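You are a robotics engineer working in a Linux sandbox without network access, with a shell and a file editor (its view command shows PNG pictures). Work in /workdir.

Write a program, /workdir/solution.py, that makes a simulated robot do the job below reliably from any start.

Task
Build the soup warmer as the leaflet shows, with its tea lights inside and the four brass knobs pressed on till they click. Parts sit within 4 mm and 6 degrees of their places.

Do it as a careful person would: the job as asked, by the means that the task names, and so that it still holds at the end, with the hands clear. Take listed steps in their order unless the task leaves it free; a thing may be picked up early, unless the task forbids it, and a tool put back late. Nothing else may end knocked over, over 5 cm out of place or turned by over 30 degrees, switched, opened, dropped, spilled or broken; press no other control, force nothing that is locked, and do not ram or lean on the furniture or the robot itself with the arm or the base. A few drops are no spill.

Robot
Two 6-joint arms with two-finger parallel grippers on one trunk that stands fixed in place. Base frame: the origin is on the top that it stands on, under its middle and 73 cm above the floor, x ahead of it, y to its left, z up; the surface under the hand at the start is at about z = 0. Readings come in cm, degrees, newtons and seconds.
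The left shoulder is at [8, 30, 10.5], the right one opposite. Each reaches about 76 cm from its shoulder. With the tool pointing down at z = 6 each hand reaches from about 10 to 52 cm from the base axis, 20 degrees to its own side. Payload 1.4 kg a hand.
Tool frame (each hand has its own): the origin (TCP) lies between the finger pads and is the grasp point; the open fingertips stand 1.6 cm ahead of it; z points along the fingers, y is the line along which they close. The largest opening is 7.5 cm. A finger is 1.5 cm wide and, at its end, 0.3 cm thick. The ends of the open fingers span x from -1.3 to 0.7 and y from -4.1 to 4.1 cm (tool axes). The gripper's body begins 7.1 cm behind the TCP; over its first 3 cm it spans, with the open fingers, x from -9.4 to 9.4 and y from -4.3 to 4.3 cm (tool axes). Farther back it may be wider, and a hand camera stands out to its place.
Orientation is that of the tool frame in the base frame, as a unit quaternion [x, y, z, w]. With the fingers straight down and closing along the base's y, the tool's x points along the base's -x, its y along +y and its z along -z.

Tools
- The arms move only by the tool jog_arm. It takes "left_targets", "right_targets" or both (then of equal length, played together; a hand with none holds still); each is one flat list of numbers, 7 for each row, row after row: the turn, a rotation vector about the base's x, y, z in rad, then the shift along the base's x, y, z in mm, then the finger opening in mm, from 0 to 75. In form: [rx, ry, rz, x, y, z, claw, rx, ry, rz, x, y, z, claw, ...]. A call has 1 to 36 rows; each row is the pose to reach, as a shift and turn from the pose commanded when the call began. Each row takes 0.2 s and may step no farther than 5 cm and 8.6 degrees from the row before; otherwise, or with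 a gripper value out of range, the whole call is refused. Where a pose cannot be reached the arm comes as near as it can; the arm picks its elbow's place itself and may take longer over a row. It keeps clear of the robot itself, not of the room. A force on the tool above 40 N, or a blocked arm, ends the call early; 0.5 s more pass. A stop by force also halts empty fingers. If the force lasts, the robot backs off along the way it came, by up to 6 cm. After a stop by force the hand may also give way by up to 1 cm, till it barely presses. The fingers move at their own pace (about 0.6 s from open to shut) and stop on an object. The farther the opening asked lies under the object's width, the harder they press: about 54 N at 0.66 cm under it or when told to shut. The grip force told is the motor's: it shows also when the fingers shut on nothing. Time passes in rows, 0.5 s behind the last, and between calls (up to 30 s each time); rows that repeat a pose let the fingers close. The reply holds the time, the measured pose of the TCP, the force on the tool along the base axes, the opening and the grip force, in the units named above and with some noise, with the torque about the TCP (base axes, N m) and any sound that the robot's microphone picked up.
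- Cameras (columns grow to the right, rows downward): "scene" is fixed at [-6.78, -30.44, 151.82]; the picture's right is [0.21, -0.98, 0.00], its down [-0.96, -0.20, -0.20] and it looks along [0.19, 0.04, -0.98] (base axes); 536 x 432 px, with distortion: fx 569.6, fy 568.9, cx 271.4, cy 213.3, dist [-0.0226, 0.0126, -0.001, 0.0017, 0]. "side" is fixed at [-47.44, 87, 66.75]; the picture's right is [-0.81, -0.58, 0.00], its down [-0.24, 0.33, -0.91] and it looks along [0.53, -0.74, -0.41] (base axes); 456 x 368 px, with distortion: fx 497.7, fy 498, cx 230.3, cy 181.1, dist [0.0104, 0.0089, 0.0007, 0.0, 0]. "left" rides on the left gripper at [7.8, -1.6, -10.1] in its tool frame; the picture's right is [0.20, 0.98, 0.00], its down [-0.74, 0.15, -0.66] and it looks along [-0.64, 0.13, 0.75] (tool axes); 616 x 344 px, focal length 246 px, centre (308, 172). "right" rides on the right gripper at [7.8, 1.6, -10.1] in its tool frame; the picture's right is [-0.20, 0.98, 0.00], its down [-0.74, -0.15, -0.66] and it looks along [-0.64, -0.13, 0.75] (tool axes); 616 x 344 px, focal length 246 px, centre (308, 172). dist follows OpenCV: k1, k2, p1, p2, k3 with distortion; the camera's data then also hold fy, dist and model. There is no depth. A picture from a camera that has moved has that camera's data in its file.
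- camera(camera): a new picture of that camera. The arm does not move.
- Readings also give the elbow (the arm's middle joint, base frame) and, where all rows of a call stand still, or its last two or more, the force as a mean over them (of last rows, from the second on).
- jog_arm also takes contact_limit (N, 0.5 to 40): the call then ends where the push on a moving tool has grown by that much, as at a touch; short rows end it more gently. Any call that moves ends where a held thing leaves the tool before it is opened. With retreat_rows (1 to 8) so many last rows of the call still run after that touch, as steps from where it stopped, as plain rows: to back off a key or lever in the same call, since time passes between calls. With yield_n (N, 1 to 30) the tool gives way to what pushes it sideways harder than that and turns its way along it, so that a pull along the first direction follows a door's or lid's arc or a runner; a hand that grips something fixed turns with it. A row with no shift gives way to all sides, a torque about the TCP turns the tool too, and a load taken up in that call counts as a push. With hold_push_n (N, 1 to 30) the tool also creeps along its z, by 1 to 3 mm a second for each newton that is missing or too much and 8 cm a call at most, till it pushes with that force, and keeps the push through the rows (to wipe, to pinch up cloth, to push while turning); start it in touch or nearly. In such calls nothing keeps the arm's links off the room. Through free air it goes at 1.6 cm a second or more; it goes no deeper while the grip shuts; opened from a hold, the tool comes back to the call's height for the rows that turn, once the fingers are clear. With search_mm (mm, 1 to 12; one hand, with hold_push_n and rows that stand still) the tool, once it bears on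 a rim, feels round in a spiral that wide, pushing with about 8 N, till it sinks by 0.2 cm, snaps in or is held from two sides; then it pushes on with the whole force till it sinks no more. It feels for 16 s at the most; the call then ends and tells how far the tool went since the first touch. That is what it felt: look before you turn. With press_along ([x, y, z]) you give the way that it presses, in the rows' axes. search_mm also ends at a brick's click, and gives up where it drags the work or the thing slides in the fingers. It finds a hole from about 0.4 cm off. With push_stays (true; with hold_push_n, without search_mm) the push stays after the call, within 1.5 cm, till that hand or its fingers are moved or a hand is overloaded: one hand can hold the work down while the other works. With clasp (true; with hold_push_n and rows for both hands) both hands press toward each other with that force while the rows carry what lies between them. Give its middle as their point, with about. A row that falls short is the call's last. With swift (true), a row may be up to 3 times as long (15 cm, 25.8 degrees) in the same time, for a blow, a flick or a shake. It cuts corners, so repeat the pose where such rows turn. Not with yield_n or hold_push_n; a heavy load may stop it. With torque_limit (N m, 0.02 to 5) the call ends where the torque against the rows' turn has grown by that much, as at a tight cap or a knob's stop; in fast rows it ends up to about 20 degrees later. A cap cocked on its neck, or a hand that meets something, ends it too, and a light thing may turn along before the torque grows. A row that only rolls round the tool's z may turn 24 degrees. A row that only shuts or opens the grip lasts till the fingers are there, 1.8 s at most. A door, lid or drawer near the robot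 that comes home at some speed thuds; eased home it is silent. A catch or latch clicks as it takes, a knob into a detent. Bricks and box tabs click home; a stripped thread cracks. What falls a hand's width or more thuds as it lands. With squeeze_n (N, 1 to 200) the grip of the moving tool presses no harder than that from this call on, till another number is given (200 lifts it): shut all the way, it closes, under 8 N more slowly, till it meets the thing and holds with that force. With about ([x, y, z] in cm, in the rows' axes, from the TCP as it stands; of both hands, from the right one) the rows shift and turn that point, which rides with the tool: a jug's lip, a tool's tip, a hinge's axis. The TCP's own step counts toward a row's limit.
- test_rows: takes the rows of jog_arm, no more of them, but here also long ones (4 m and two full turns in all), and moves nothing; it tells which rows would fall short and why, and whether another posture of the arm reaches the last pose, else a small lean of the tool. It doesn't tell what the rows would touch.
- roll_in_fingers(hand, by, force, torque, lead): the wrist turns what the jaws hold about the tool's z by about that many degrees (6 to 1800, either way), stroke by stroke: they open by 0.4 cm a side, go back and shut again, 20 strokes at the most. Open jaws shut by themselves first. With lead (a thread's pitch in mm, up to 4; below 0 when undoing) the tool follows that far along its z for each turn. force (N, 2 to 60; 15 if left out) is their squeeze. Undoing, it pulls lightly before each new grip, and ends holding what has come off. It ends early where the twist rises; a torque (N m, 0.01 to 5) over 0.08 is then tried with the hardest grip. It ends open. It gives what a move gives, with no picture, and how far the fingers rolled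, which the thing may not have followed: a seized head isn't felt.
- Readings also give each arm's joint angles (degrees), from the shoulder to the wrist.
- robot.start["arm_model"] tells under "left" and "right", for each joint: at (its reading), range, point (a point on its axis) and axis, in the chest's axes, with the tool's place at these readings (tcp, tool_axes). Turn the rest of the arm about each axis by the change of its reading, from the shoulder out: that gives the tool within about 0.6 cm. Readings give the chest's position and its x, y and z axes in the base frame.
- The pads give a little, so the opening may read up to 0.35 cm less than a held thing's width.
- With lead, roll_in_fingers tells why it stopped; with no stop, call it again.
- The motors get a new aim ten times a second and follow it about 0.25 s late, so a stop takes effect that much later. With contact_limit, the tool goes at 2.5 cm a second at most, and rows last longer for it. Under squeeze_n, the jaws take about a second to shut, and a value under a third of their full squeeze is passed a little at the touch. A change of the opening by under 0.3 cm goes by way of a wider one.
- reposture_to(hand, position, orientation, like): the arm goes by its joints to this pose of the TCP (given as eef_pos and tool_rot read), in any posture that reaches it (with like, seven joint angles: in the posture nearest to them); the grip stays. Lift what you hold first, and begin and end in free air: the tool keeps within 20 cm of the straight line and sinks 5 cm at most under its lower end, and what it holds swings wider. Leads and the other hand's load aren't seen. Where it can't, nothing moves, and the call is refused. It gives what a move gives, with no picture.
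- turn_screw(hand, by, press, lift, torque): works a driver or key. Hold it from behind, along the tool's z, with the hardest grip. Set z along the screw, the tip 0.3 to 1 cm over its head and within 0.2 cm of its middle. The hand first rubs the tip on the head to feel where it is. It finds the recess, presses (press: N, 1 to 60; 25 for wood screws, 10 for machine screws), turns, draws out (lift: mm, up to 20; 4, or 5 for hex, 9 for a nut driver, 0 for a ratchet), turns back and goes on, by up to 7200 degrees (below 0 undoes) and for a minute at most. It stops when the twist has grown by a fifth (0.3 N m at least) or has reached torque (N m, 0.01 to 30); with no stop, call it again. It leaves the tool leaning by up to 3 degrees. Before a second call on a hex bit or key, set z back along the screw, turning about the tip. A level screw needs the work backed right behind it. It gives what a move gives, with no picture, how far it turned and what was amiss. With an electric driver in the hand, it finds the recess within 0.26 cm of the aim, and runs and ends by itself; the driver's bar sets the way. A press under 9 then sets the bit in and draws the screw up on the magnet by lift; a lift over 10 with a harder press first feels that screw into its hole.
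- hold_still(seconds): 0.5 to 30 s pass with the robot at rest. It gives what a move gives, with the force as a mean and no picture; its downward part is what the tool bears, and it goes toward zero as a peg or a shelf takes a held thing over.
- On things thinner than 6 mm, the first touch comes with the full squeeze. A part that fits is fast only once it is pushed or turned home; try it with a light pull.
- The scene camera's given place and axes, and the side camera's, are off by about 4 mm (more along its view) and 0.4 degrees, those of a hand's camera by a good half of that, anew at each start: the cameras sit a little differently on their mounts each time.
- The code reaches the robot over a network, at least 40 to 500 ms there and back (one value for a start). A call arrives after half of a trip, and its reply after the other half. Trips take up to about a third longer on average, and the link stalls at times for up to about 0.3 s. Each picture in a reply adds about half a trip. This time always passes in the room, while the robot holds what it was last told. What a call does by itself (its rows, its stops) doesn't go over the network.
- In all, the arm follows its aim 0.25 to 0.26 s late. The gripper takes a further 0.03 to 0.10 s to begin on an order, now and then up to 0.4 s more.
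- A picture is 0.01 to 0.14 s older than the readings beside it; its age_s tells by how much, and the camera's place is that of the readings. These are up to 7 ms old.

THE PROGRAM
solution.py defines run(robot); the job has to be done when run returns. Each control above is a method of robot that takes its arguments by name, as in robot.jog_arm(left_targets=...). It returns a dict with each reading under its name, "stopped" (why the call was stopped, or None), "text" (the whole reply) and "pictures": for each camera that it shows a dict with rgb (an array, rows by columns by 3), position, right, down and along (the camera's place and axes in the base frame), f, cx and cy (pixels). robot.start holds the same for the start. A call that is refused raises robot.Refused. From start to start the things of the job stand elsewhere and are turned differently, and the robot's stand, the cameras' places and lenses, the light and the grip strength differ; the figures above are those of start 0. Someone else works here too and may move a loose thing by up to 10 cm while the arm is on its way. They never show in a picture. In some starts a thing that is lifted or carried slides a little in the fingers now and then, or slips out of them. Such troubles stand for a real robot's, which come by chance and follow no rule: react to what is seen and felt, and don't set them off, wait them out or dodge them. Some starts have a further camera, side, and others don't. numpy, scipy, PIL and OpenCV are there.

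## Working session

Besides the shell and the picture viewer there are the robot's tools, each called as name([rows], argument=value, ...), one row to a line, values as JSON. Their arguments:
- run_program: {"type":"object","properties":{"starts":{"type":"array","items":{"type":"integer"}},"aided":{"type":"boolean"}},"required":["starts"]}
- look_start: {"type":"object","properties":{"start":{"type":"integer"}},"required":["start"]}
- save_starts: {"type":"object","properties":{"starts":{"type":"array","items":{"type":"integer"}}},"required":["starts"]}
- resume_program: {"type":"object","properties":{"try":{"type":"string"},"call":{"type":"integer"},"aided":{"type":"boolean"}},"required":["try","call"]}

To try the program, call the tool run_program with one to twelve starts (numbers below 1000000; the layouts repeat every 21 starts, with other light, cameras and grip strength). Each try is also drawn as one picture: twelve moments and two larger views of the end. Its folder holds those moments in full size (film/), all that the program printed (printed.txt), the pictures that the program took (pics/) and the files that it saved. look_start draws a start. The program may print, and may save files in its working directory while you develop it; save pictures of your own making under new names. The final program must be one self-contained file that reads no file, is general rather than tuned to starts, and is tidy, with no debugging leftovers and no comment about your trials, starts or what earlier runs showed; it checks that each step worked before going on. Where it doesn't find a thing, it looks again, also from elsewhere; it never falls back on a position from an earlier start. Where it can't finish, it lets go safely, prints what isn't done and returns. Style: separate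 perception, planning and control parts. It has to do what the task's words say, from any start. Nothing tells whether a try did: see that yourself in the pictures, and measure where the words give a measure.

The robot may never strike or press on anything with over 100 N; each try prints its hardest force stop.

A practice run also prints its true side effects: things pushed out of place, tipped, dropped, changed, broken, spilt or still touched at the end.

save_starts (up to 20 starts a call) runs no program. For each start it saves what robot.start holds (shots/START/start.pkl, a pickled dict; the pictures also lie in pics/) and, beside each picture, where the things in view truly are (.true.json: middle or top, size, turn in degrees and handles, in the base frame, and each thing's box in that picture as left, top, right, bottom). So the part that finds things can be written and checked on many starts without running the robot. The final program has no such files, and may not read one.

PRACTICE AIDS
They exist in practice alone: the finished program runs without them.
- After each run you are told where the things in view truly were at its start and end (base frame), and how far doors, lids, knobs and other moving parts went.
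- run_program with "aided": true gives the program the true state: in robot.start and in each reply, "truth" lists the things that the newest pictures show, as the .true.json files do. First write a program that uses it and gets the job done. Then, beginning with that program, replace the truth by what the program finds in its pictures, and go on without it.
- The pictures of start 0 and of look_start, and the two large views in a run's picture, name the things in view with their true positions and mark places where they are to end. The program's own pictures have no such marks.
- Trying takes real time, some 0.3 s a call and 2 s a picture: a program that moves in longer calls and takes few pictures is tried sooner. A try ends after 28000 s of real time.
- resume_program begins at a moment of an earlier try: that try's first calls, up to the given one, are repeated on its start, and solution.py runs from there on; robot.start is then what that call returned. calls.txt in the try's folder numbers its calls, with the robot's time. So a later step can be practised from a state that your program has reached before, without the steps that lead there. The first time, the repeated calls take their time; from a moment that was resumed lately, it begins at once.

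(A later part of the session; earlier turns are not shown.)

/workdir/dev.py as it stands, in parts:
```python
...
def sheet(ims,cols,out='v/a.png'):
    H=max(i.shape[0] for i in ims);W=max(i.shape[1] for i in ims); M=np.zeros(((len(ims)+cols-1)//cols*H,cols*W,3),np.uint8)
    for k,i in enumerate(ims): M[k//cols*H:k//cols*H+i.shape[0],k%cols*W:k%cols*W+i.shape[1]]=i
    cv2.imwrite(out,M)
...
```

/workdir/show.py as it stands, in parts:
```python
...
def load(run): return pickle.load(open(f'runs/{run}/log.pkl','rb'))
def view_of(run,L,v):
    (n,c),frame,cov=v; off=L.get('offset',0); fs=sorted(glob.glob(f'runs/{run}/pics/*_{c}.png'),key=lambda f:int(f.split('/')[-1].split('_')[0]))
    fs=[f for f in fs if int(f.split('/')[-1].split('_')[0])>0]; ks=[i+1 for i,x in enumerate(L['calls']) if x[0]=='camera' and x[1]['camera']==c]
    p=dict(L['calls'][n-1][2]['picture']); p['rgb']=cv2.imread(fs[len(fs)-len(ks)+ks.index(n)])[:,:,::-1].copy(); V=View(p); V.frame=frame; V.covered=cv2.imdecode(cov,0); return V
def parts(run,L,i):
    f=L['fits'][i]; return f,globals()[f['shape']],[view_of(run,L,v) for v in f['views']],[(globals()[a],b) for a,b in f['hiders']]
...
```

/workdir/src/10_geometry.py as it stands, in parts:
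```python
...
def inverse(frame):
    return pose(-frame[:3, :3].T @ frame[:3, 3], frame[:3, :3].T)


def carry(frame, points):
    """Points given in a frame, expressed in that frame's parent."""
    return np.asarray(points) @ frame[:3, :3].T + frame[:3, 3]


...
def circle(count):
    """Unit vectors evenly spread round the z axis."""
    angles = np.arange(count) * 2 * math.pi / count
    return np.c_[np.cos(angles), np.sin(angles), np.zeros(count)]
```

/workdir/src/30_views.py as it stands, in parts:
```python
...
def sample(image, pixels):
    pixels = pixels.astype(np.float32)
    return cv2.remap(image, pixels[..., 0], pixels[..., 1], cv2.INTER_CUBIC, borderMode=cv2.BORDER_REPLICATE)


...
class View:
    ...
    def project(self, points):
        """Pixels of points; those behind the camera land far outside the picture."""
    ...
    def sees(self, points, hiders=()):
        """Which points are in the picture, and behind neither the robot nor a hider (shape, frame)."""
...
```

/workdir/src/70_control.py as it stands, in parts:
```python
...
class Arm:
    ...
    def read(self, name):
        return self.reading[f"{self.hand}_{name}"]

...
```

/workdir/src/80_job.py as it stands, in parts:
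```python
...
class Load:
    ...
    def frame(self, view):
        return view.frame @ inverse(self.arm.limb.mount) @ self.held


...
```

```bash
cd /workdir; cat devlayer.py; cat t_ring.py; cat dev.py; cat show.py; cat tr.sh; cat mk.sh
```

```text
# ---------------- development layer ----------------
import pickle,time,traceback,sys
np.set_printoptions(precision=2,suppress=True,linewidth=200)
_L={'calls':[],'fits':[],'notes':[],'states':[]}; _quiet=[0]; _job=[None]; _out=open('trace.txt','w',buffering=1)
_names={id(v):k for k,v in list(globals().items()) if isinstance(v,Shape)}
def _t(*a): print(f"[{len(_L['calls'])} {_L.get('time',0):.0f}s]",*a,file=_out)
def note(tag,*a):
    a=[np.r_[x[:3]*10,x[3:]/DEG].round(1) if isinstance(x,np.ndarray) and x.shape==(6,) else x for x in a]; _t('   .',tag,*a)
class _Robot:
    def __init__(s,r): s.r=r; s.start=r.start; _L['start']={k:v for k,v in r.start.items() if k!='pictures'}
    def __getattr__(s,n):
        if n in('Refused',): return getattr(s.r,n)
        if n.startswith('__'): raise AttributeError(n)
        def f(**k):
            r=getattr(s.r,n)(**k); e={a:b for a,b in r.items() if a!='pictures'}; _L['calls'].append((n,k,e)); _L['time']=r.get('time_s',_L.get('time',0))
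            if 'truth' in r: _L['truth']=r['truth']
            if n=='camera':
                for c,p in r['pictures'].items(): p['id']=(len(_L['calls']),c); e['picture']={a:b for a,b in p.items() if a!='rgb'}
            else:
                x=[l[:200] for l in r['text'].split('\n') if not l.startswith(('head pan','stops so far','time','left_','right_','chest','left joints','right joints'))]
                o={a:b for a,b in k.items() if 'targets' not in a}
                if x or o or r['stopped']:
                    h='left' if 'left_targets' in k else 'right'; _t('   |',o,x,'STOP '+str(r['stopped']) if r['stopped'] else '',r.get(h+'_force'),r.get(h+'_grip_width'),r.get(h+'_finger_force'))
            return r
        return f
_vi=View.__init__
def _vinit(s,p,*a,**k): _vi(s,p,*a,**k); s.id=p.get('id')
View.__init__=_vinit
_fit=fit
def _pv(v): return (v.id,v.frame,cv2.imencode('.png',v.covered)[1])
def _logfit(shape,guess,views,spread,reach,hiders,F,axes=None):
    _L['fits'].append(dict(n=len(_L['calls']),shape=_names[id(shape)],guess=guess,spread=spread,reach=reach,hiders=[(_names[id(a)],b) for a,b in hiders],F=tuple(F),axes=axes,views=[_pv(v) for v in views]))
    g=gap(guess,F.frame); _t(f"   f{len(_L['fits'])-1}",_names[id(shape)],f"sup {F.support:.2f} n{F.count} d{F.doubt*10:.1f} at",F.frame[:3,3],f"T{tilt_of(F.frame)/DEG:.0f} moved",np.r_[g[:3]*10,g[3:]/DEG].round(1))
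def fit(shape,guess,views,spread,reach,hiders=(),axes=None):
    F=_fit(shape,guess,views,spread,reach,hiders,axes)
    if not _quiet[0]: _logfit(shape,guess,views,spread,reach,hiders,F,axes)
    return F
_fr=fit_round
def fit_round(thing,views,world):
    _quiet[0]+=1; F=_fr(thing,views,world); _quiet[0]-=1; _logfit(thing.kind.shape,thing.frame,views,None,None,world.hiders(thing),F); return F
def _d(x):
    if isinstance(x,Thing): return f"{x.kind.name}{x.frame[:3,3].round(1)}T{tilt_of(x.frame)/DEG:.0f}{x.examined[:1]}"
    if isinstance(x,Move): return f"{x.hand} {_d(x.thing)} c{x.cost:.1f} ->{x.index} {x.place[:3,3].round(1)}T{tilt_of(x.place)/DEG:.0f} pitch{angle_between((x.pick@x.grip)[:3,2],-UP)/DEG:.0f}"
    if isinstance(x,(Load,)): return x.kind.name
    if isinstance(x,Kind): return x.name
    if isinstance(x,Arm): return x.hand
    return str(x)[:40]
_TN={'candle cup':'cup','tea light':'tea light','long flower tile':'long tile','short flower tile':'short tile','warmer grate':'grate','brass corner knob':'knob','warmer base':'base'}
def _tr(kind,place):
    c=[t for t in _L.get('truth',[]) if _TN.get(t['name'])==kind]
    if not c: return ''
    t=min(c,key=lambda t:norm(np.array(t['centre'])-place)); return f"truth {t['centre']} y{t['yaw']} T{t['tilt']}"
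_KN={id(v):k for k,v in list(globals().items()) if isinstance(v,Kind)}
def _ws(w): return dict(base=w.base,middle=w.middle,boards=list(w.boards),fixtures=[(_names[id(a)],b) for a,b in w.fixtures],loose=[(_KN[id(t.kind)],t.frame,t.examined,t.lift) for t in w.loose],seated=[(_KN[id(k)],i,f) for (k,i),f in w.seated.items()])
_ca=Chart.add
def _cadd(s,view,trust): _L.setdefault('chart',[]).append((len(_L['calls']),_pv(view),trust,_ws(s.world),_L.get('truth'))); return _ca(s,view,trust)
Chart.add=_cadd
_bi=Builder.__init__
def _binit(s,r): _bi(s,r); _job[0]=s
Builder.__init__=_binit
def _wrap(C,n):
    f=getattr(C,n)
    def g(s,*a,**k):
        j=_job[0]; w=j.world; kind=j.load and j.load.kind
        if n in('advance','travel'): _L['states'].append((len(_L['calls']),n,_ws(w),{h:l.values for h,l in j.crew.limbs.items()},dict(j.planner.rests),(a[0].hand,a[0].joints,a[1],a[2]) if n=='travel' else _KN[id(a[0])]))
        else: _t(n,*[_d(x) for x in a if not isinstance(x,(np.ndarray,View))])
        try: return f(s,*a,**k)
        except Trouble as e:
            if not hasattr(e,'told'): e.told=1; _t('  TROUBLE',e); _L['notes'].append(f"{len(_L['calls'])} {str(e)[:60]}")
            raise
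        finally:
            if n in('survey','calibrate') and w.base is not None: _t('   base',w.base[:3,3],round(yaw_of(w.base)/DEG,1),_tr('base',w.base[:3,3]),[round(r[0]/DEG) for r in j.planner.rests.values()],*map(_d,w.loose))
            if n=='calibrate':
                for l in j.crew.limbs.values(): _t('   cal',l.hand,len(l.sightings),'rms',np.sqrt(np.mean(l.misfits(w.base)**2)).round(2),l.offsets/DEG,l.values[12:15],l.values[18:21])
            if n in('examine','search'): k0=getattr(a[0],'kind',a[0]); _t('   ->',_tr(k0.name,a[0].frame[:3,3]) if n=='examine' else '',*[_d(t)+(f'{t.lift:+.2f}' if t.examined else '') for t in w.loose if t.kind is k0])
            if n=='seat': _t('   ->',_tr(kind.name,w.seat(kind,a[0])[:3,3]),_tr('base',w.base[:3,3]))
    setattr(C,n,g)
for _C in (Crew,Scout,Builder):
  for _n in ('survey','calibrate','examine','pick','seat','set_down','search','recover','miss','advance','travel','nudge','relocate'):
    if _n in vars(_C): _wrap(_C,_n)
_run=run
def run(robot):
    t0=time.process_time()
    try: _run(_Robot(robot))
    except Exception: e=traceback.format_exc(); _t(e); print(e.strip().split('\n')[-1][-100:])
    finally:
        pickle.dump(_L,open('log.pkl','wb')); w=_job[0].world
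        print('seated',len(w.seated),'calls',len(_L['calls']),'time',_L.get('time'),'cpu',round(time.process_time()-t0),'|',' | '.join(_L['notes'])[:240])
exec(open('dev.py').read()); D=pickle.load(open('exp/flat.pkl','rb'))
def moved(layer,shift): return cv2.warpAffine(layer,np.float32([[1,0,-shift[1]/CELL],[0,1,-shift[0]/CELL]]),layer.shape[::-1],borderValue=np.nan)
def score(d,P):
    r,g,b=cv2.split(d['rgb'].astype(np.float32)); v=np.log(b+15)+P['k']*np.log((b+15)/(r+15)); v[~d['seen']]=np.nan
    S=[]
    for way in circle(12):
        a=[moved(v,way*x) for x in (0.7,1.1,1.5,1.9,2.3,2.7)]
        step=np.fmax(np.fmax(a[1]-a[3],a[2]-a[4]),a[3]-a[5]) if P['wide'] else np.fmax(a[2]-a[4],(a[1]+a[2]-a[3]-a[4])/2)
        rough=abs(a[0]-a[1])+P['c']*abs(a[1]-moved(v,-way*1.1))
        S.append(np.clip(step/P['s'],-.5,1)-np.minimum(rough/P['r'],1))
    S=np.array(S); n=np.isfinite(S).sum(0); s=np.nansum(S,0)/np.maximum(n,1)*(n/12)**P['e']
    tb=d['seen']&(d['g']==0); grey=cv2.blur(np.log((b+15)/(r+15)),(5,5)); lum=cv2.blur(np.log(g+15),(5,5))
    if tb.sum()>300: s=s-np.clip((np.median(grey[tb])+.02-grey)/.1,0,1)-np.clip((np.median(lum[tb])-.5-lum)/.3,0,1)
    s=np.where(d['near']<P['near'],0,s); loc=(MAP-d['mid'])[...,:2]
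    return np.where((n<7)|~((loc>TABLE_LOW+2)&(loc<TABLE_HIGH-2)).all(-1),np.nan,s)
def ev(P,show=False):
    A=[];B=[]
    for d in D:
        sc=score(d,P); pad=cv2.copyMakeBorder(d['rgb']*(d['seen'][...,None]*.5+.5),20,20,20,20,0).astype(np.uint8); cr=lambda c,s:label(cv2.resize(pad[c[0]+6:c[0]+35,c[1]+6:c[1]+35,::-1],(87,87)),f"{s:.2f} {d['run'][9:]}")
        for k,p,t in d['T']:
            m=np.linalg.norm((MAP-p)[...,:2],axis=-1)
            if k=='tea light' and p[2]<2.5 and np.isfinite(sc[m<.7]).all(): s=np.nanmax(sc[m<1.5]); A.append((s,d['eye'][2]>55,cr(np.unravel_index(m.argmin(),m.shape),s)))
        for c in peaks(sc,0.2,2.5):
            if all(norm((MAP[c]-p)[:2])>2.5 for k,p,*_ in d['T']+d['T0'] if k=='tea light'): B.append((sc[c],d['eye'][2]>55,cr(c,sc[c])))
    A.sort(key=lambda x:x[0]); B.sort(key=lambda x:-x[0]); print(P,'\n  true',len(A),np.array([A[i][0] for i in (0,1,2,4,8,16,32,64)]),'false',np.array([B[i][0] for i in (0,1,2,4,8,16,32) if i<len(B)]))
    if show: sheet([x[2] for x in A[:32]+B[:32]],16)
P=dict(k=1,wide=0,s=.15,r=.3,c=0,e=.5,near=12); ev(P,True)
for ch in ({'wide':1},{'k':2.5},{'s':.1},{'c':.5},{'r':.15}): ev({**P,**ch})
import glob,pickle,time,sys,json
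for f in sorted(glob.glob('/workdir/src/*.py')): exec(compile(open(f).read(),f,'exec'))
from grid import crop
np.set_printoptions(precision=2,suppress=True,linewidth=170)
def draw(view,items,box=None,sc=2,g=.7,hiders=()):
    h,w=view.covered.shape; box=box or (0,0,w,h); pad=200
    im=view.colours[:,:,::-1].clip(0,255).astype(np.uint8).copy()
    cs,_=cv2.findContours(view.covered,cv2.RETR_LIST,cv2.CHAIN_APPROX_NONE); cv2.drawContours(im,cs,-1,(255,120,0),1)
    im=cv2.copyMakeBorder(im,pad,pad,pad,pad,0); b=[int(x)+pad for x in box]
    c=crop(im,b,sc,g,0)
    for shape,frame in items:
        P=carry(frame,shape.outline(carry(inverse(frame),view.eye),1/view.focal[0])[0])
        if len(P):
          for u,v in view.project(P[view.sees(P,hiders)]): cv2.circle(c,(int((u-int(box[0])+.5)*sc),int((v-int(box[1])+.5)*sc)),1 if sc>2.5 else 0,(0,255,0),-1)
    return c
def around(view,p,r):
    u=np.clip(view.project(np.array(p)[None])[0],0,view.covered.shape[::-1]).astype(int); return (u[0]-r,u[1]-r,u[0]+r,u[1]+r)
def sheet(ims,cols,out='v/a.png'):
    H=max(i.shape[0] for i in ims);W=max(i.shape[1] for i in ims); M=np.zeros(((len(ims)+cols-1)//cols*H,cols*W,3),np.uint8)
    for k,i in enumerate(ims): M[k//cols*H:k//cols*H+i.shape[0],k%cols*W:k%cols*W+i.shape[1]]=i
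    cv2.imwrite(out,M)
def label(im,t): cv2.putText(im,t,(2,12),0,.42,(255,0,0)); return im
# show.py run fitnumbers... [r=radius] [c=cols] [s=scale]
exec(open('/workdir/dev.py').read())
def load(run): return pickle.load(open(f'runs/{run}/log.pkl','rb'))
def view_of(run,L,v):
    (n,c),frame,cov=v; off=L.get('offset',0); fs=sorted(glob.glob(f'runs/{run}/pics/*_{c}.png'),key=lambda f:int(f.split('/')[-1].split('_')[0]))
    fs=[f for f in fs if int(f.split('/')[-1].split('_')[0])>0]; ks=[i+1 for i,x in enumerate(L['calls']) if x[0]=='camera' and x[1]['camera']==c]
    p=dict(L['calls'][n-1][2]['picture']); p['rgb']=cv2.imread(fs[len(fs)-len(ks)+ks.index(n)])[:,:,::-1].copy(); V=View(p); V.frame=frame; V.covered=cv2.imdecode(cov,0); return V
def parts(run,L,i):
    f=L['fits'][i]; return f,globals()[f['shape']],[view_of(run,L,v) for v in f['views']],[(globals()[a],b) for a,b in f['hiders']]
if __name__=='__main__' and sys.argv[0].endswith('show.py'):
    o=dict(a.split('=') for a in sys.argv[1:] if '=' in a); ims=[]; r=int(o.get('r',60)); sc=float(o.get('s',2.5))
    for a in [a for a in sys.argv[1:] if '=' not in a]:
        if 'start' in a: run=a; L=load(run); continue
        f,S,V,H=parts(run,L,int(a)); F=f['F'][0]
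        for v in V: ims.append(label(draw(v,[(S,F)] if 'raw' not in o else [],around(v,F[:3,3],r) if r else None,sc,float(o.get('g',.8)),H),f"{a} {f['shape']} {f['F'][1]:.2f}"))
    sheet(ims,int(o.get('c',4)))
#!/bin/bash
# tr.sh run [from to width] : trace without fits and plain replies
grep -v -E '^\[[0-9]+ [0-9]+s\]    (f[0-9]+ |\. over|\| \{\} \[.stops so far[^]]*N.\] |\| \{.squeeze_n)' runs/$1/trace.txt | awk -v a=${2:-0} -v b=${3:-99999} '{n=substr($1,2)+0; if (n>=a && n<=b) { if ($0 ~ /out of reach, appr/) {if (!o) {sub(/.*row [0-9]+: /,"     REACH " n " "); sub(/\).*/,""); print}; o=1} else {o=0; print}}}' | sed -E 's/ [0-9]+s\]/]/; s/tea light/tl/g; s/ +/ /g; s/\[ /[/g' | cut -c1-${4:-150}
#!/bin/bash
cd /workdir; cat src/*.py > solution.py; [ "$1" = final ] || cat devlayer.py $1 >> solution.py; python3 -m py_compile solution.py && python3 -m pyflakes solution.py 2>/dev/null | head
```

View /workdir/start0/pics/000_scene.png

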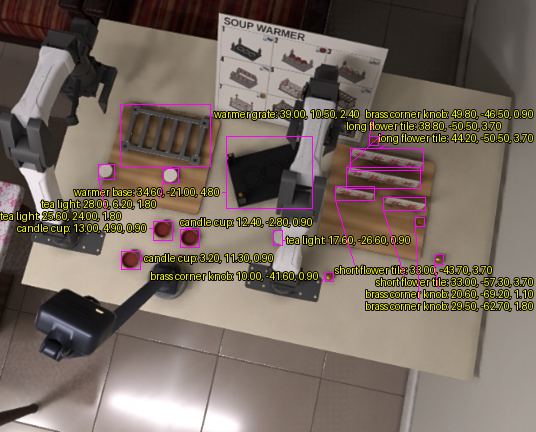

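View /workdir/start0/pics/000_side.png

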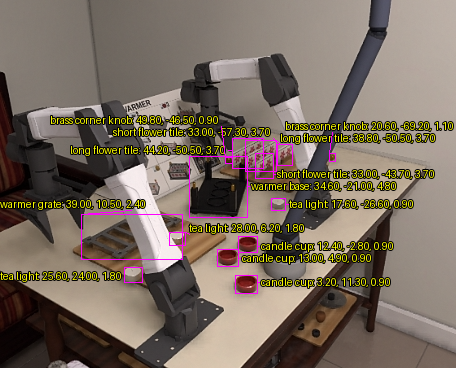

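```bash
cd /workdir; ls v exp runs | head -120; cat t_leaf.py; cat t_pick.py; cat t_held.py; cat calls.py
```

```text
exp:
e2.py
e3.py
flat.pkl
fric.npy
lib0.py
lib1.py
spots.pkl

runs:
002_start1
004_start2
005_start2
006_start2
007_start1
007_start4
007_start7
007_start8
008_start2
009_start2
009_start4
009_start8
010_start2
010_start4
010_start8
011_start0
011_start1
011_start10
011_start12
011_start13
011_start2
011_start3
011_start4
011_start5
011_start8
012_start2

v:
a.png
b.png
basefit.pkl
cal.pkl
cal2.pkl
p1.txt
p2.txt
round.pkl
scenes0.png
scenes1.png
scenes2.png
scenes3.png
exec(open('dev.py').read())
from tab import truth
LEAF=Shape([((0,-21,0),(.1,21,29.7),'white')],spacing=1.); BOARD=Shape([((-14,-14,0),(14,14,.9),'wood')],spacing=.7)
ims=[]
for s in (1,8,7,4):
    st,L=pickle.load(open(f'runs/007_start{s}/log.pkl','rb')); V=[View(L[0]['pictures']['scene']),View(st['pictures']['side'])]
    T=st['truth']; g=[t for t in T if 'grate' in t['name']][0]['centre']; tl=sorted(t['centre'] for t in T if 'long' in t['name'])[0]
    Bs=[fit(BOARD,pose([c[0]-6,c[1],0]),V[:1],(3,3,.01,.01,.01,5),12) for c in (g,tl)]
    G=pose([g[0]+9.5,(g[1]+tl[1])/2,0],turn([0,20*DEG,0])); F=fit(LEAF,G,V,(3,3,1,3,10,3),20)
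    print(s,g,tl,[(b.frame[:2,3],round(yaw_of(b.frame)/DEG,1),round(b.support,2)) for b in Bs],F.frame[:3,3],turn_vector(F.frame[:3,:3])/DEG,F.support)
    ims+=[draw(v,[(LEAF,F.frame)]+[(BOARD,b.frame) for b in Bs],sc=1.5 if s<5 else 1.5) for v in V] if s in (8,4) else []
sheet(ims,2)
exec(open('show.py').read())
# t_pick.py prefix shape held|hover|exam  maxsup n  r scale
pre,shape,mode,mx,n,r,sc=sys.argv[1:8]; ims=[]; c=[]
for run in sorted(glob.glob(f'runs/{pre}*')):
    run=run[5:]; L=load(run); last=-99
    for i,f in enumerate(L['fits']):
        m='held' if f.get('axes') is not None and f['reach']==5 else 'exam' if f['reach'] is None else 'hover' if f['reach']==8 else ''
        if f['shape']==shape and m==mode and eval(mx,{'s':f['F'][1]}) and f['n']-last>4: c.append((run,i)); last=f['n']
print(len(c)); rng=np.random.default_rng(1); c=[c[i] for i in sorted(rng.permutation(len(c))[:int(n)])]
for run,i in c:
    L=load(run); f,S,V,H=parts(run,L,i); F=f['F'][0]; v=V[0]; ims.append(label(draw(v,[(S,F)],around(v,F[:3,3],int(r)),float(sc),.75,H),f"{run[9:]} f{i} {f['F'][1]:.2f} T{tilt_of(F)/DEG:.0f}"))
sheet(ims,int(1500/(2*int(r)*float(sc))))
exec(open('show.py').read())
for run in sorted(glob.glob(f'runs/{sys.argv[1]}*')):
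    L=load(run[5:]); last=None
    for i,f in enumerate(L['fits']):
        if f.get('axes') is not None and f['reach']==5 and f['shape'] in sys.argv[2:]:
            tool=f['axes']; F=f['F'][0]; tips=carry(inverse(F)@tool,[(0.95,0,1.3),(.5,0,1.6),(-.4,0,1.45)])
            if last is None or f["n"]-last>14: print(run[9:],f['n'],f['shape'],'tips',tips[1],'low',tips[:,2].min().round(2),'sup',round(f['F'][1],2))
            last=f['n']
import pickle,sys,numpy as np
np.set_printoptions(precision=2,suppress=True,linewidth=200)
L=pickle.load(open(f'runs/{sys.argv[1]}/log.pkl','rb'))
for i in range(int(sys.argv[2]),int(sys.argv[3])+1):
    n,k,e=L['calls'][i-1]
    if n=='camera': print(i,'camera',k['camera']); continue
    h='left' if 'left_targets' in k else 'right'; r=np.reshape(k[h+'_targets'],(-1,7))
    print(i,e['time_s'],h[0],len(r),'last',r[-1].round(1),{a:b for a,b in k.items() if 'targ' not in a},'pos',e[h+'_eef_pos'],'F',e[h+'_force'],'w',e[h+'_grip_width'],e[h+'_finger_force'],e.get('heard',''),(e['stopped'] or '')[:50])
```

```bash
cd /workdir; cat > t_rect.py <<'E'
exec(open('show.py').read())
# rectified leaflet from hand-camera views
best=[]
for run in sorted(glob.glob('runs/011*')):
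    run=run[5:]; L=load(run)
    if not L.get('states'): continue
    fx=[b for a,b in L['states'][-1][2]['fixtures'] if a=='LEAFLET']
    if not fx: continue
    for i,f in enumerate(L['fits']):
        if f['shape']!='BASE' or f['reach']<20: continue
        v=view_of(run,L,f['views'][0]); P=carry(fx[0],[(0,y,z) for y in np.linspace(-20,20,9) for z in np.linspace(1,28,7)])
        best.append((v.sees(P).mean(),run,i,fx[0]))
best.sort(key=lambda x:-x[0]); print([b[:3] for b in best[:4]])
ims=[]
for _,run,i,F in best[:1]:
    L=load(run); v=view_of(run,L,L['fits'][i]['views'][0]); g=np.stack(np.meshgrid([0.],np.linspace(22,-22,1100),np.linspace(31,-1,800),indexing='ij'),-1)[0].transpose(1,0,2)
    ims.append(sample(v.colours,v.project(carry(F,g)))[:,:,::-1].clip(0,255).astype(np.uint8))
sheet(ims,1)
E
OMP_NUM_THREADS=1 python3 t_rect.py; grep -n "TILE" runs/011_start4/trace.txt | head -30 | cut -c1-170
```

```text
[(np.float64(0.9365079365079365), '011_start5', 14), (np.float64(0.8412698412698413), '011_start8', 16), (np.float64(0.8095238095238095), '011_start10', 9), (np.float64(0.8095238095238095), '011_start2', 15)]
```

View /workdir/v/a.png

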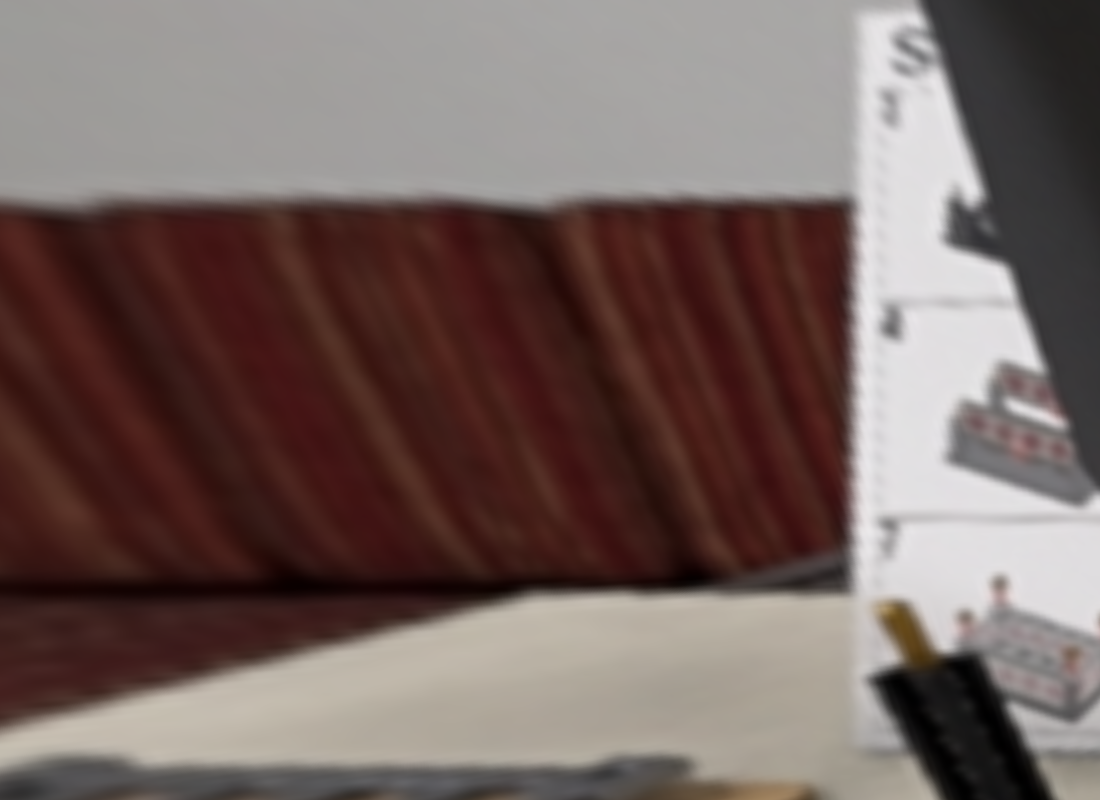

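```bash
cd /workdir; sed -i 's/best\[:1\]/best[1:3]/; s/22,-22,1100/22,-22,770/; s/31,-1,800/31,-1,560/; s/sheet(ims,1)/sheet(ims,2)/' t_rect.py; OMP_NUM_THREADS=1 python3 t_rect.py; for r in 2 10 12; do echo $r; grep "TILE" runs/011_start$r/trace.txt | head -12 | cut -c1-150; done
```

```text
[(np.float64(0.9365079365079365), '011_start5', 14), (np.float64(0.8412698412698413), '011_start8', 16), (np.float64(0.8095238095238095), '011_start10', 9), (np.float64(0.8095238095238095), '011_start2', 15)]
2
10
[377 782s]    f194 LONG_TILE sup 0.71 n306 d0.4 at [ 35.8  -12.99   2.58] T0 moved [  5.5   0.1 -11.2  -0.   -0.   -0.3]
[381 793s]    f195 LONG_TILE sup 0.71 n86 d1.6 at [ 35.46 -13.31   2.62] T0 moved [-3.4 -3.2  0.4  0.2 -0.1  0.5]
[390 803s]    f196 LONG_TILE sup 0.88 n80 d1.3 at [ 35.27 -13.21   6.49] T2 moved [1.1 0.3 0.4 1.7 0.5 0.1]
[390 803s]    f197 LONG_TILE sup 0.99 n76 d3.9 at [ 35.23 -13.01   6.96] T2 moved [0.7 2.3 5.  1.3 0.2 0.2]
[394 810s]    f198 LONG_TILE sup 0.90 n76 d1.3 at [37.61 19.94 12.64] T1 moved [-0.2  0.6 -0.2  0.6 -0.5  0.2]
[394 810s]    f199 LONG_TILE sup 0.72 n57 d5.7 at [37.59 18.85 12.97] T5 moved [ -0.4 -10.2   3.    4.4  -0.2   0.7]
[398 813s]    f201 LONG_TILE sup 0.90 n69 d1.4 at [37.55 19.37 11.07] T3 moved [-1.  -1.1  0.3  3.  -1.  -0.8]
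[398 813s]    f202 LONG_TILE sup 0.94 n70 d3.9 at [37.61 19.39 10.98] T6 moved [-0.4 -0.8 -0.6  6.6  0.1 -0.3]
[403 817s]    f204 LONG_TILE sup 0.95 n66 d1.4 at [37.61 19.3  10.9 ] T2 moved [-1.1 -0.8  0.1  2.  -1.  -0.9]
[403 817s]    f205 LONG_TILE sup 1.00 n66 d5.2 at [37.67 19.33 10.75] T5 moved [-0.4 -0.6 -1.4  6.   0.1 -0.5]
[408 821s]    f207 LONG_TILE sup 0.97 n62 d1.4 at [37.86 19.62 11.08] T2 moved [-0.3 -0.3  0.3  1.6  0.3 -0.3]
[408 821s]    f208 LONG_TILE sup 0.97 n63 d3.7 at [37.87 19.6  11.04] T2 moved [-0.2 -0.5 -0.1  1.7  0.3 -0.3]
12
[350 675s]    f187 LONG_TILE sup 0.55 n348 d0.6 at [45.99 -9.22  0.66] T0 moved [ 18.1   2.7 -30.4   0.   -0.    0.1]
[357 699s]    f190 LONG_TILE sup 0.70 n308 d0.4 at [38.97 -9.87  2.85] T0 moved [ 2.  -2.6 -8.5 -0.1 -0.   0.2]
[363 717s]    f193 LONG_TILE sup 0.68 n382 d0.5 at [39.72 -9.83  1.51] T0 moved [  7.5   0.4 -21.9   0.    0.    0.4]
[370 740s]    f196 LONG_TILE sup 0.79 n252 d0.3 at [38.93 -9.84  2.87] T0 moved [-7.9 -0.1 -8.3 -0.1 -0.  -0.5]
[373 749s]    f197 LONG_TILE sup 0.95 n82 d1.4 at [ 38.72 -10.14   2.91] T0 moved [-2.  -3.   0.4  0.2  0.2  0.3]
[384 759s]    f198 LONG_TILE sup 0.93 n81 d1.2 at [38.73 -9.94  6.61] T3 moved [ 1.4 -0.2  0.7  1.9  0.5  0.2]
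[384 759s]    f199 LONG_TILE sup 0.93 n79 d4.0 at [38.67 -9.83  6.93] T1 moved [0.8 0.9 3.9 1.  0.1 0.1]
[387 764s]    f200 LONG_TILE sup 0.95 n79 d1.3 at [29.16 19.09 13.  ] T1 moved [-0.5  1.  -0.3  1.3 -0.4 -0.2]
[387 764s]    f201 LONG_TILE sup 0.95 n80 d4.1 at [29.19 19.11 12.87] T2 moved [-0.2  1.2 -1.6  2.2 -0.4 -0. ]
[392 768s]    f203 LONG_TILE sup 0.88 n75 d1.4 at [29.39 18.76 11.14] T2 moved [-0.8  0.7 -0.2  2.5 -1.1 -0.5]
[392 768s]    f204 LONG_TILE sup 0.94 n78 d4.0 at [29.45 18.84 10.93] T5 moved [-0.2  1.6 -2.4  6.  -0.8  0. ]
[397 771s]    f206 LONG_TILE sup 0.94 n81 d1.4 at [29.42 18.82 10.91] T2 moved [-1.   0.4 -0.4  1.5 -1.2 -0.8]
```

View /workdir/v/a.png

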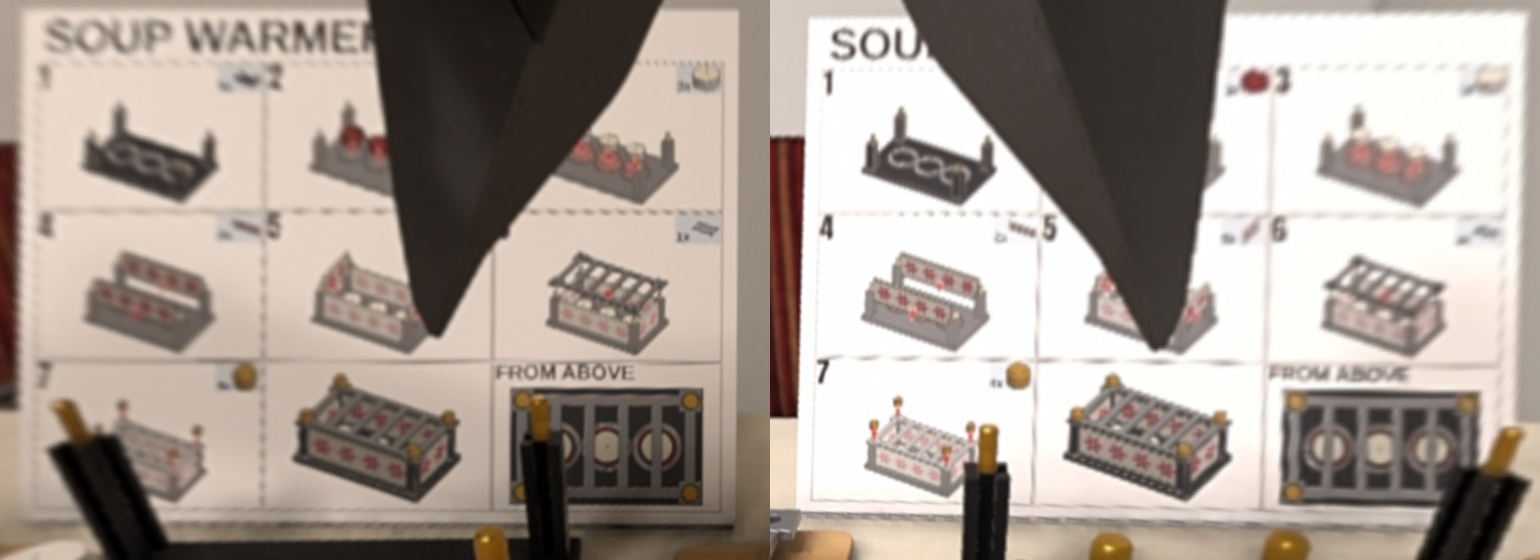

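```bash
cd /workdir; OMP_NUM_THREADS=1 python3 show.py 011_start10 194 197 011_start12 196 200 raw=1 r=0 s=1.25 c=2
```

```text
(no output)
```

View /workdir/v/a.png

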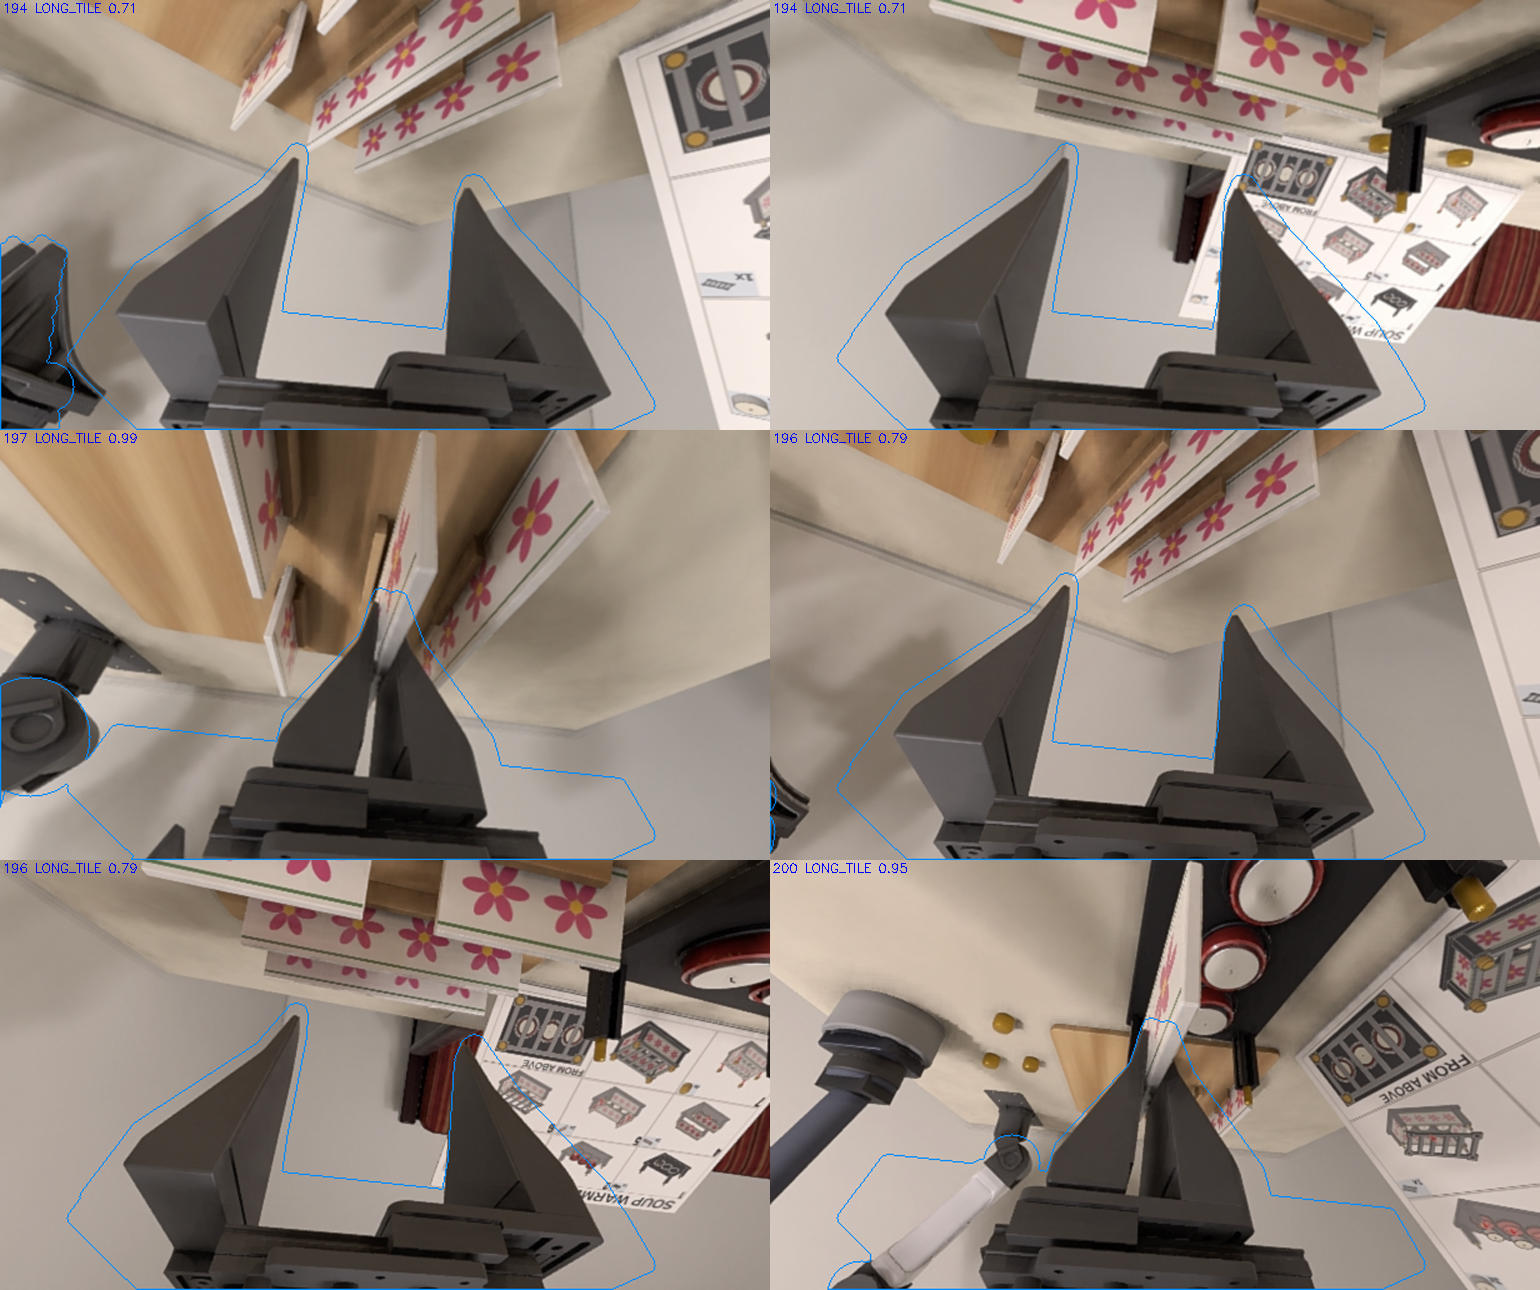

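```bash
cd /workdir; cat > t_rect.py <<'E'
exec(open('show.py').read())
ims=[]
for run,i in (('011_start10',194),('011_start12',196),('011_start12',187),('011_start12',193)):
    L=load(run); f,S,V,H=parts(run,L,i)
    g=f['guess'].copy(); g[2,3]=3.7
    F=fit(S,g,V,(1,1,.01,.1,.1,3),12,H); F=fit(S,F.frame,V,(.3,.3,.2,.1,.1,1),3,H); print(run,F.frame[:3,3],F.support)
    for v in V:
        side=np.sign(carry(inverse(F.frame),v.eye)[1])
        gr=np.stack(np.meshgrid(np.linspace(-10.5,10.5,757),[side*.25],np.linspace(3.5,-3.5,253),indexing='ij'),-1)[:,0].transpose(1,0,2)
        im=sample(v.colours,v.project(carry(F.frame,gr)))[:,:,::-1].clip(0,255).astype(np.uint8).copy()
        for x in range(-10,11):
            for z in range(-3,4): cv2.circle(im,(int((x+10.5)*36),int((3.5-z)*36)),1,(255,0,0),-1)
        cv2.rectangle(im,(36,int(.7*36)),(20*36,int(6.3*36)),(0,200,255),1)
        ims.append(im)
sheet(ims,2)
E
OMP_NUM_THREADS=1 python3 t_rect.py
```

```text
011_start10 [ 34.94 -12.67   3.71] 0.7622717398417445
011_start12 [ 40.48 -10.3    3.95] 0.17080722469414691
011_start12 [43.86 -9.31  3.71] 0.6940194376273292
011_start12 [38.43 -9.55  3.71] 0.8148139705282029
```

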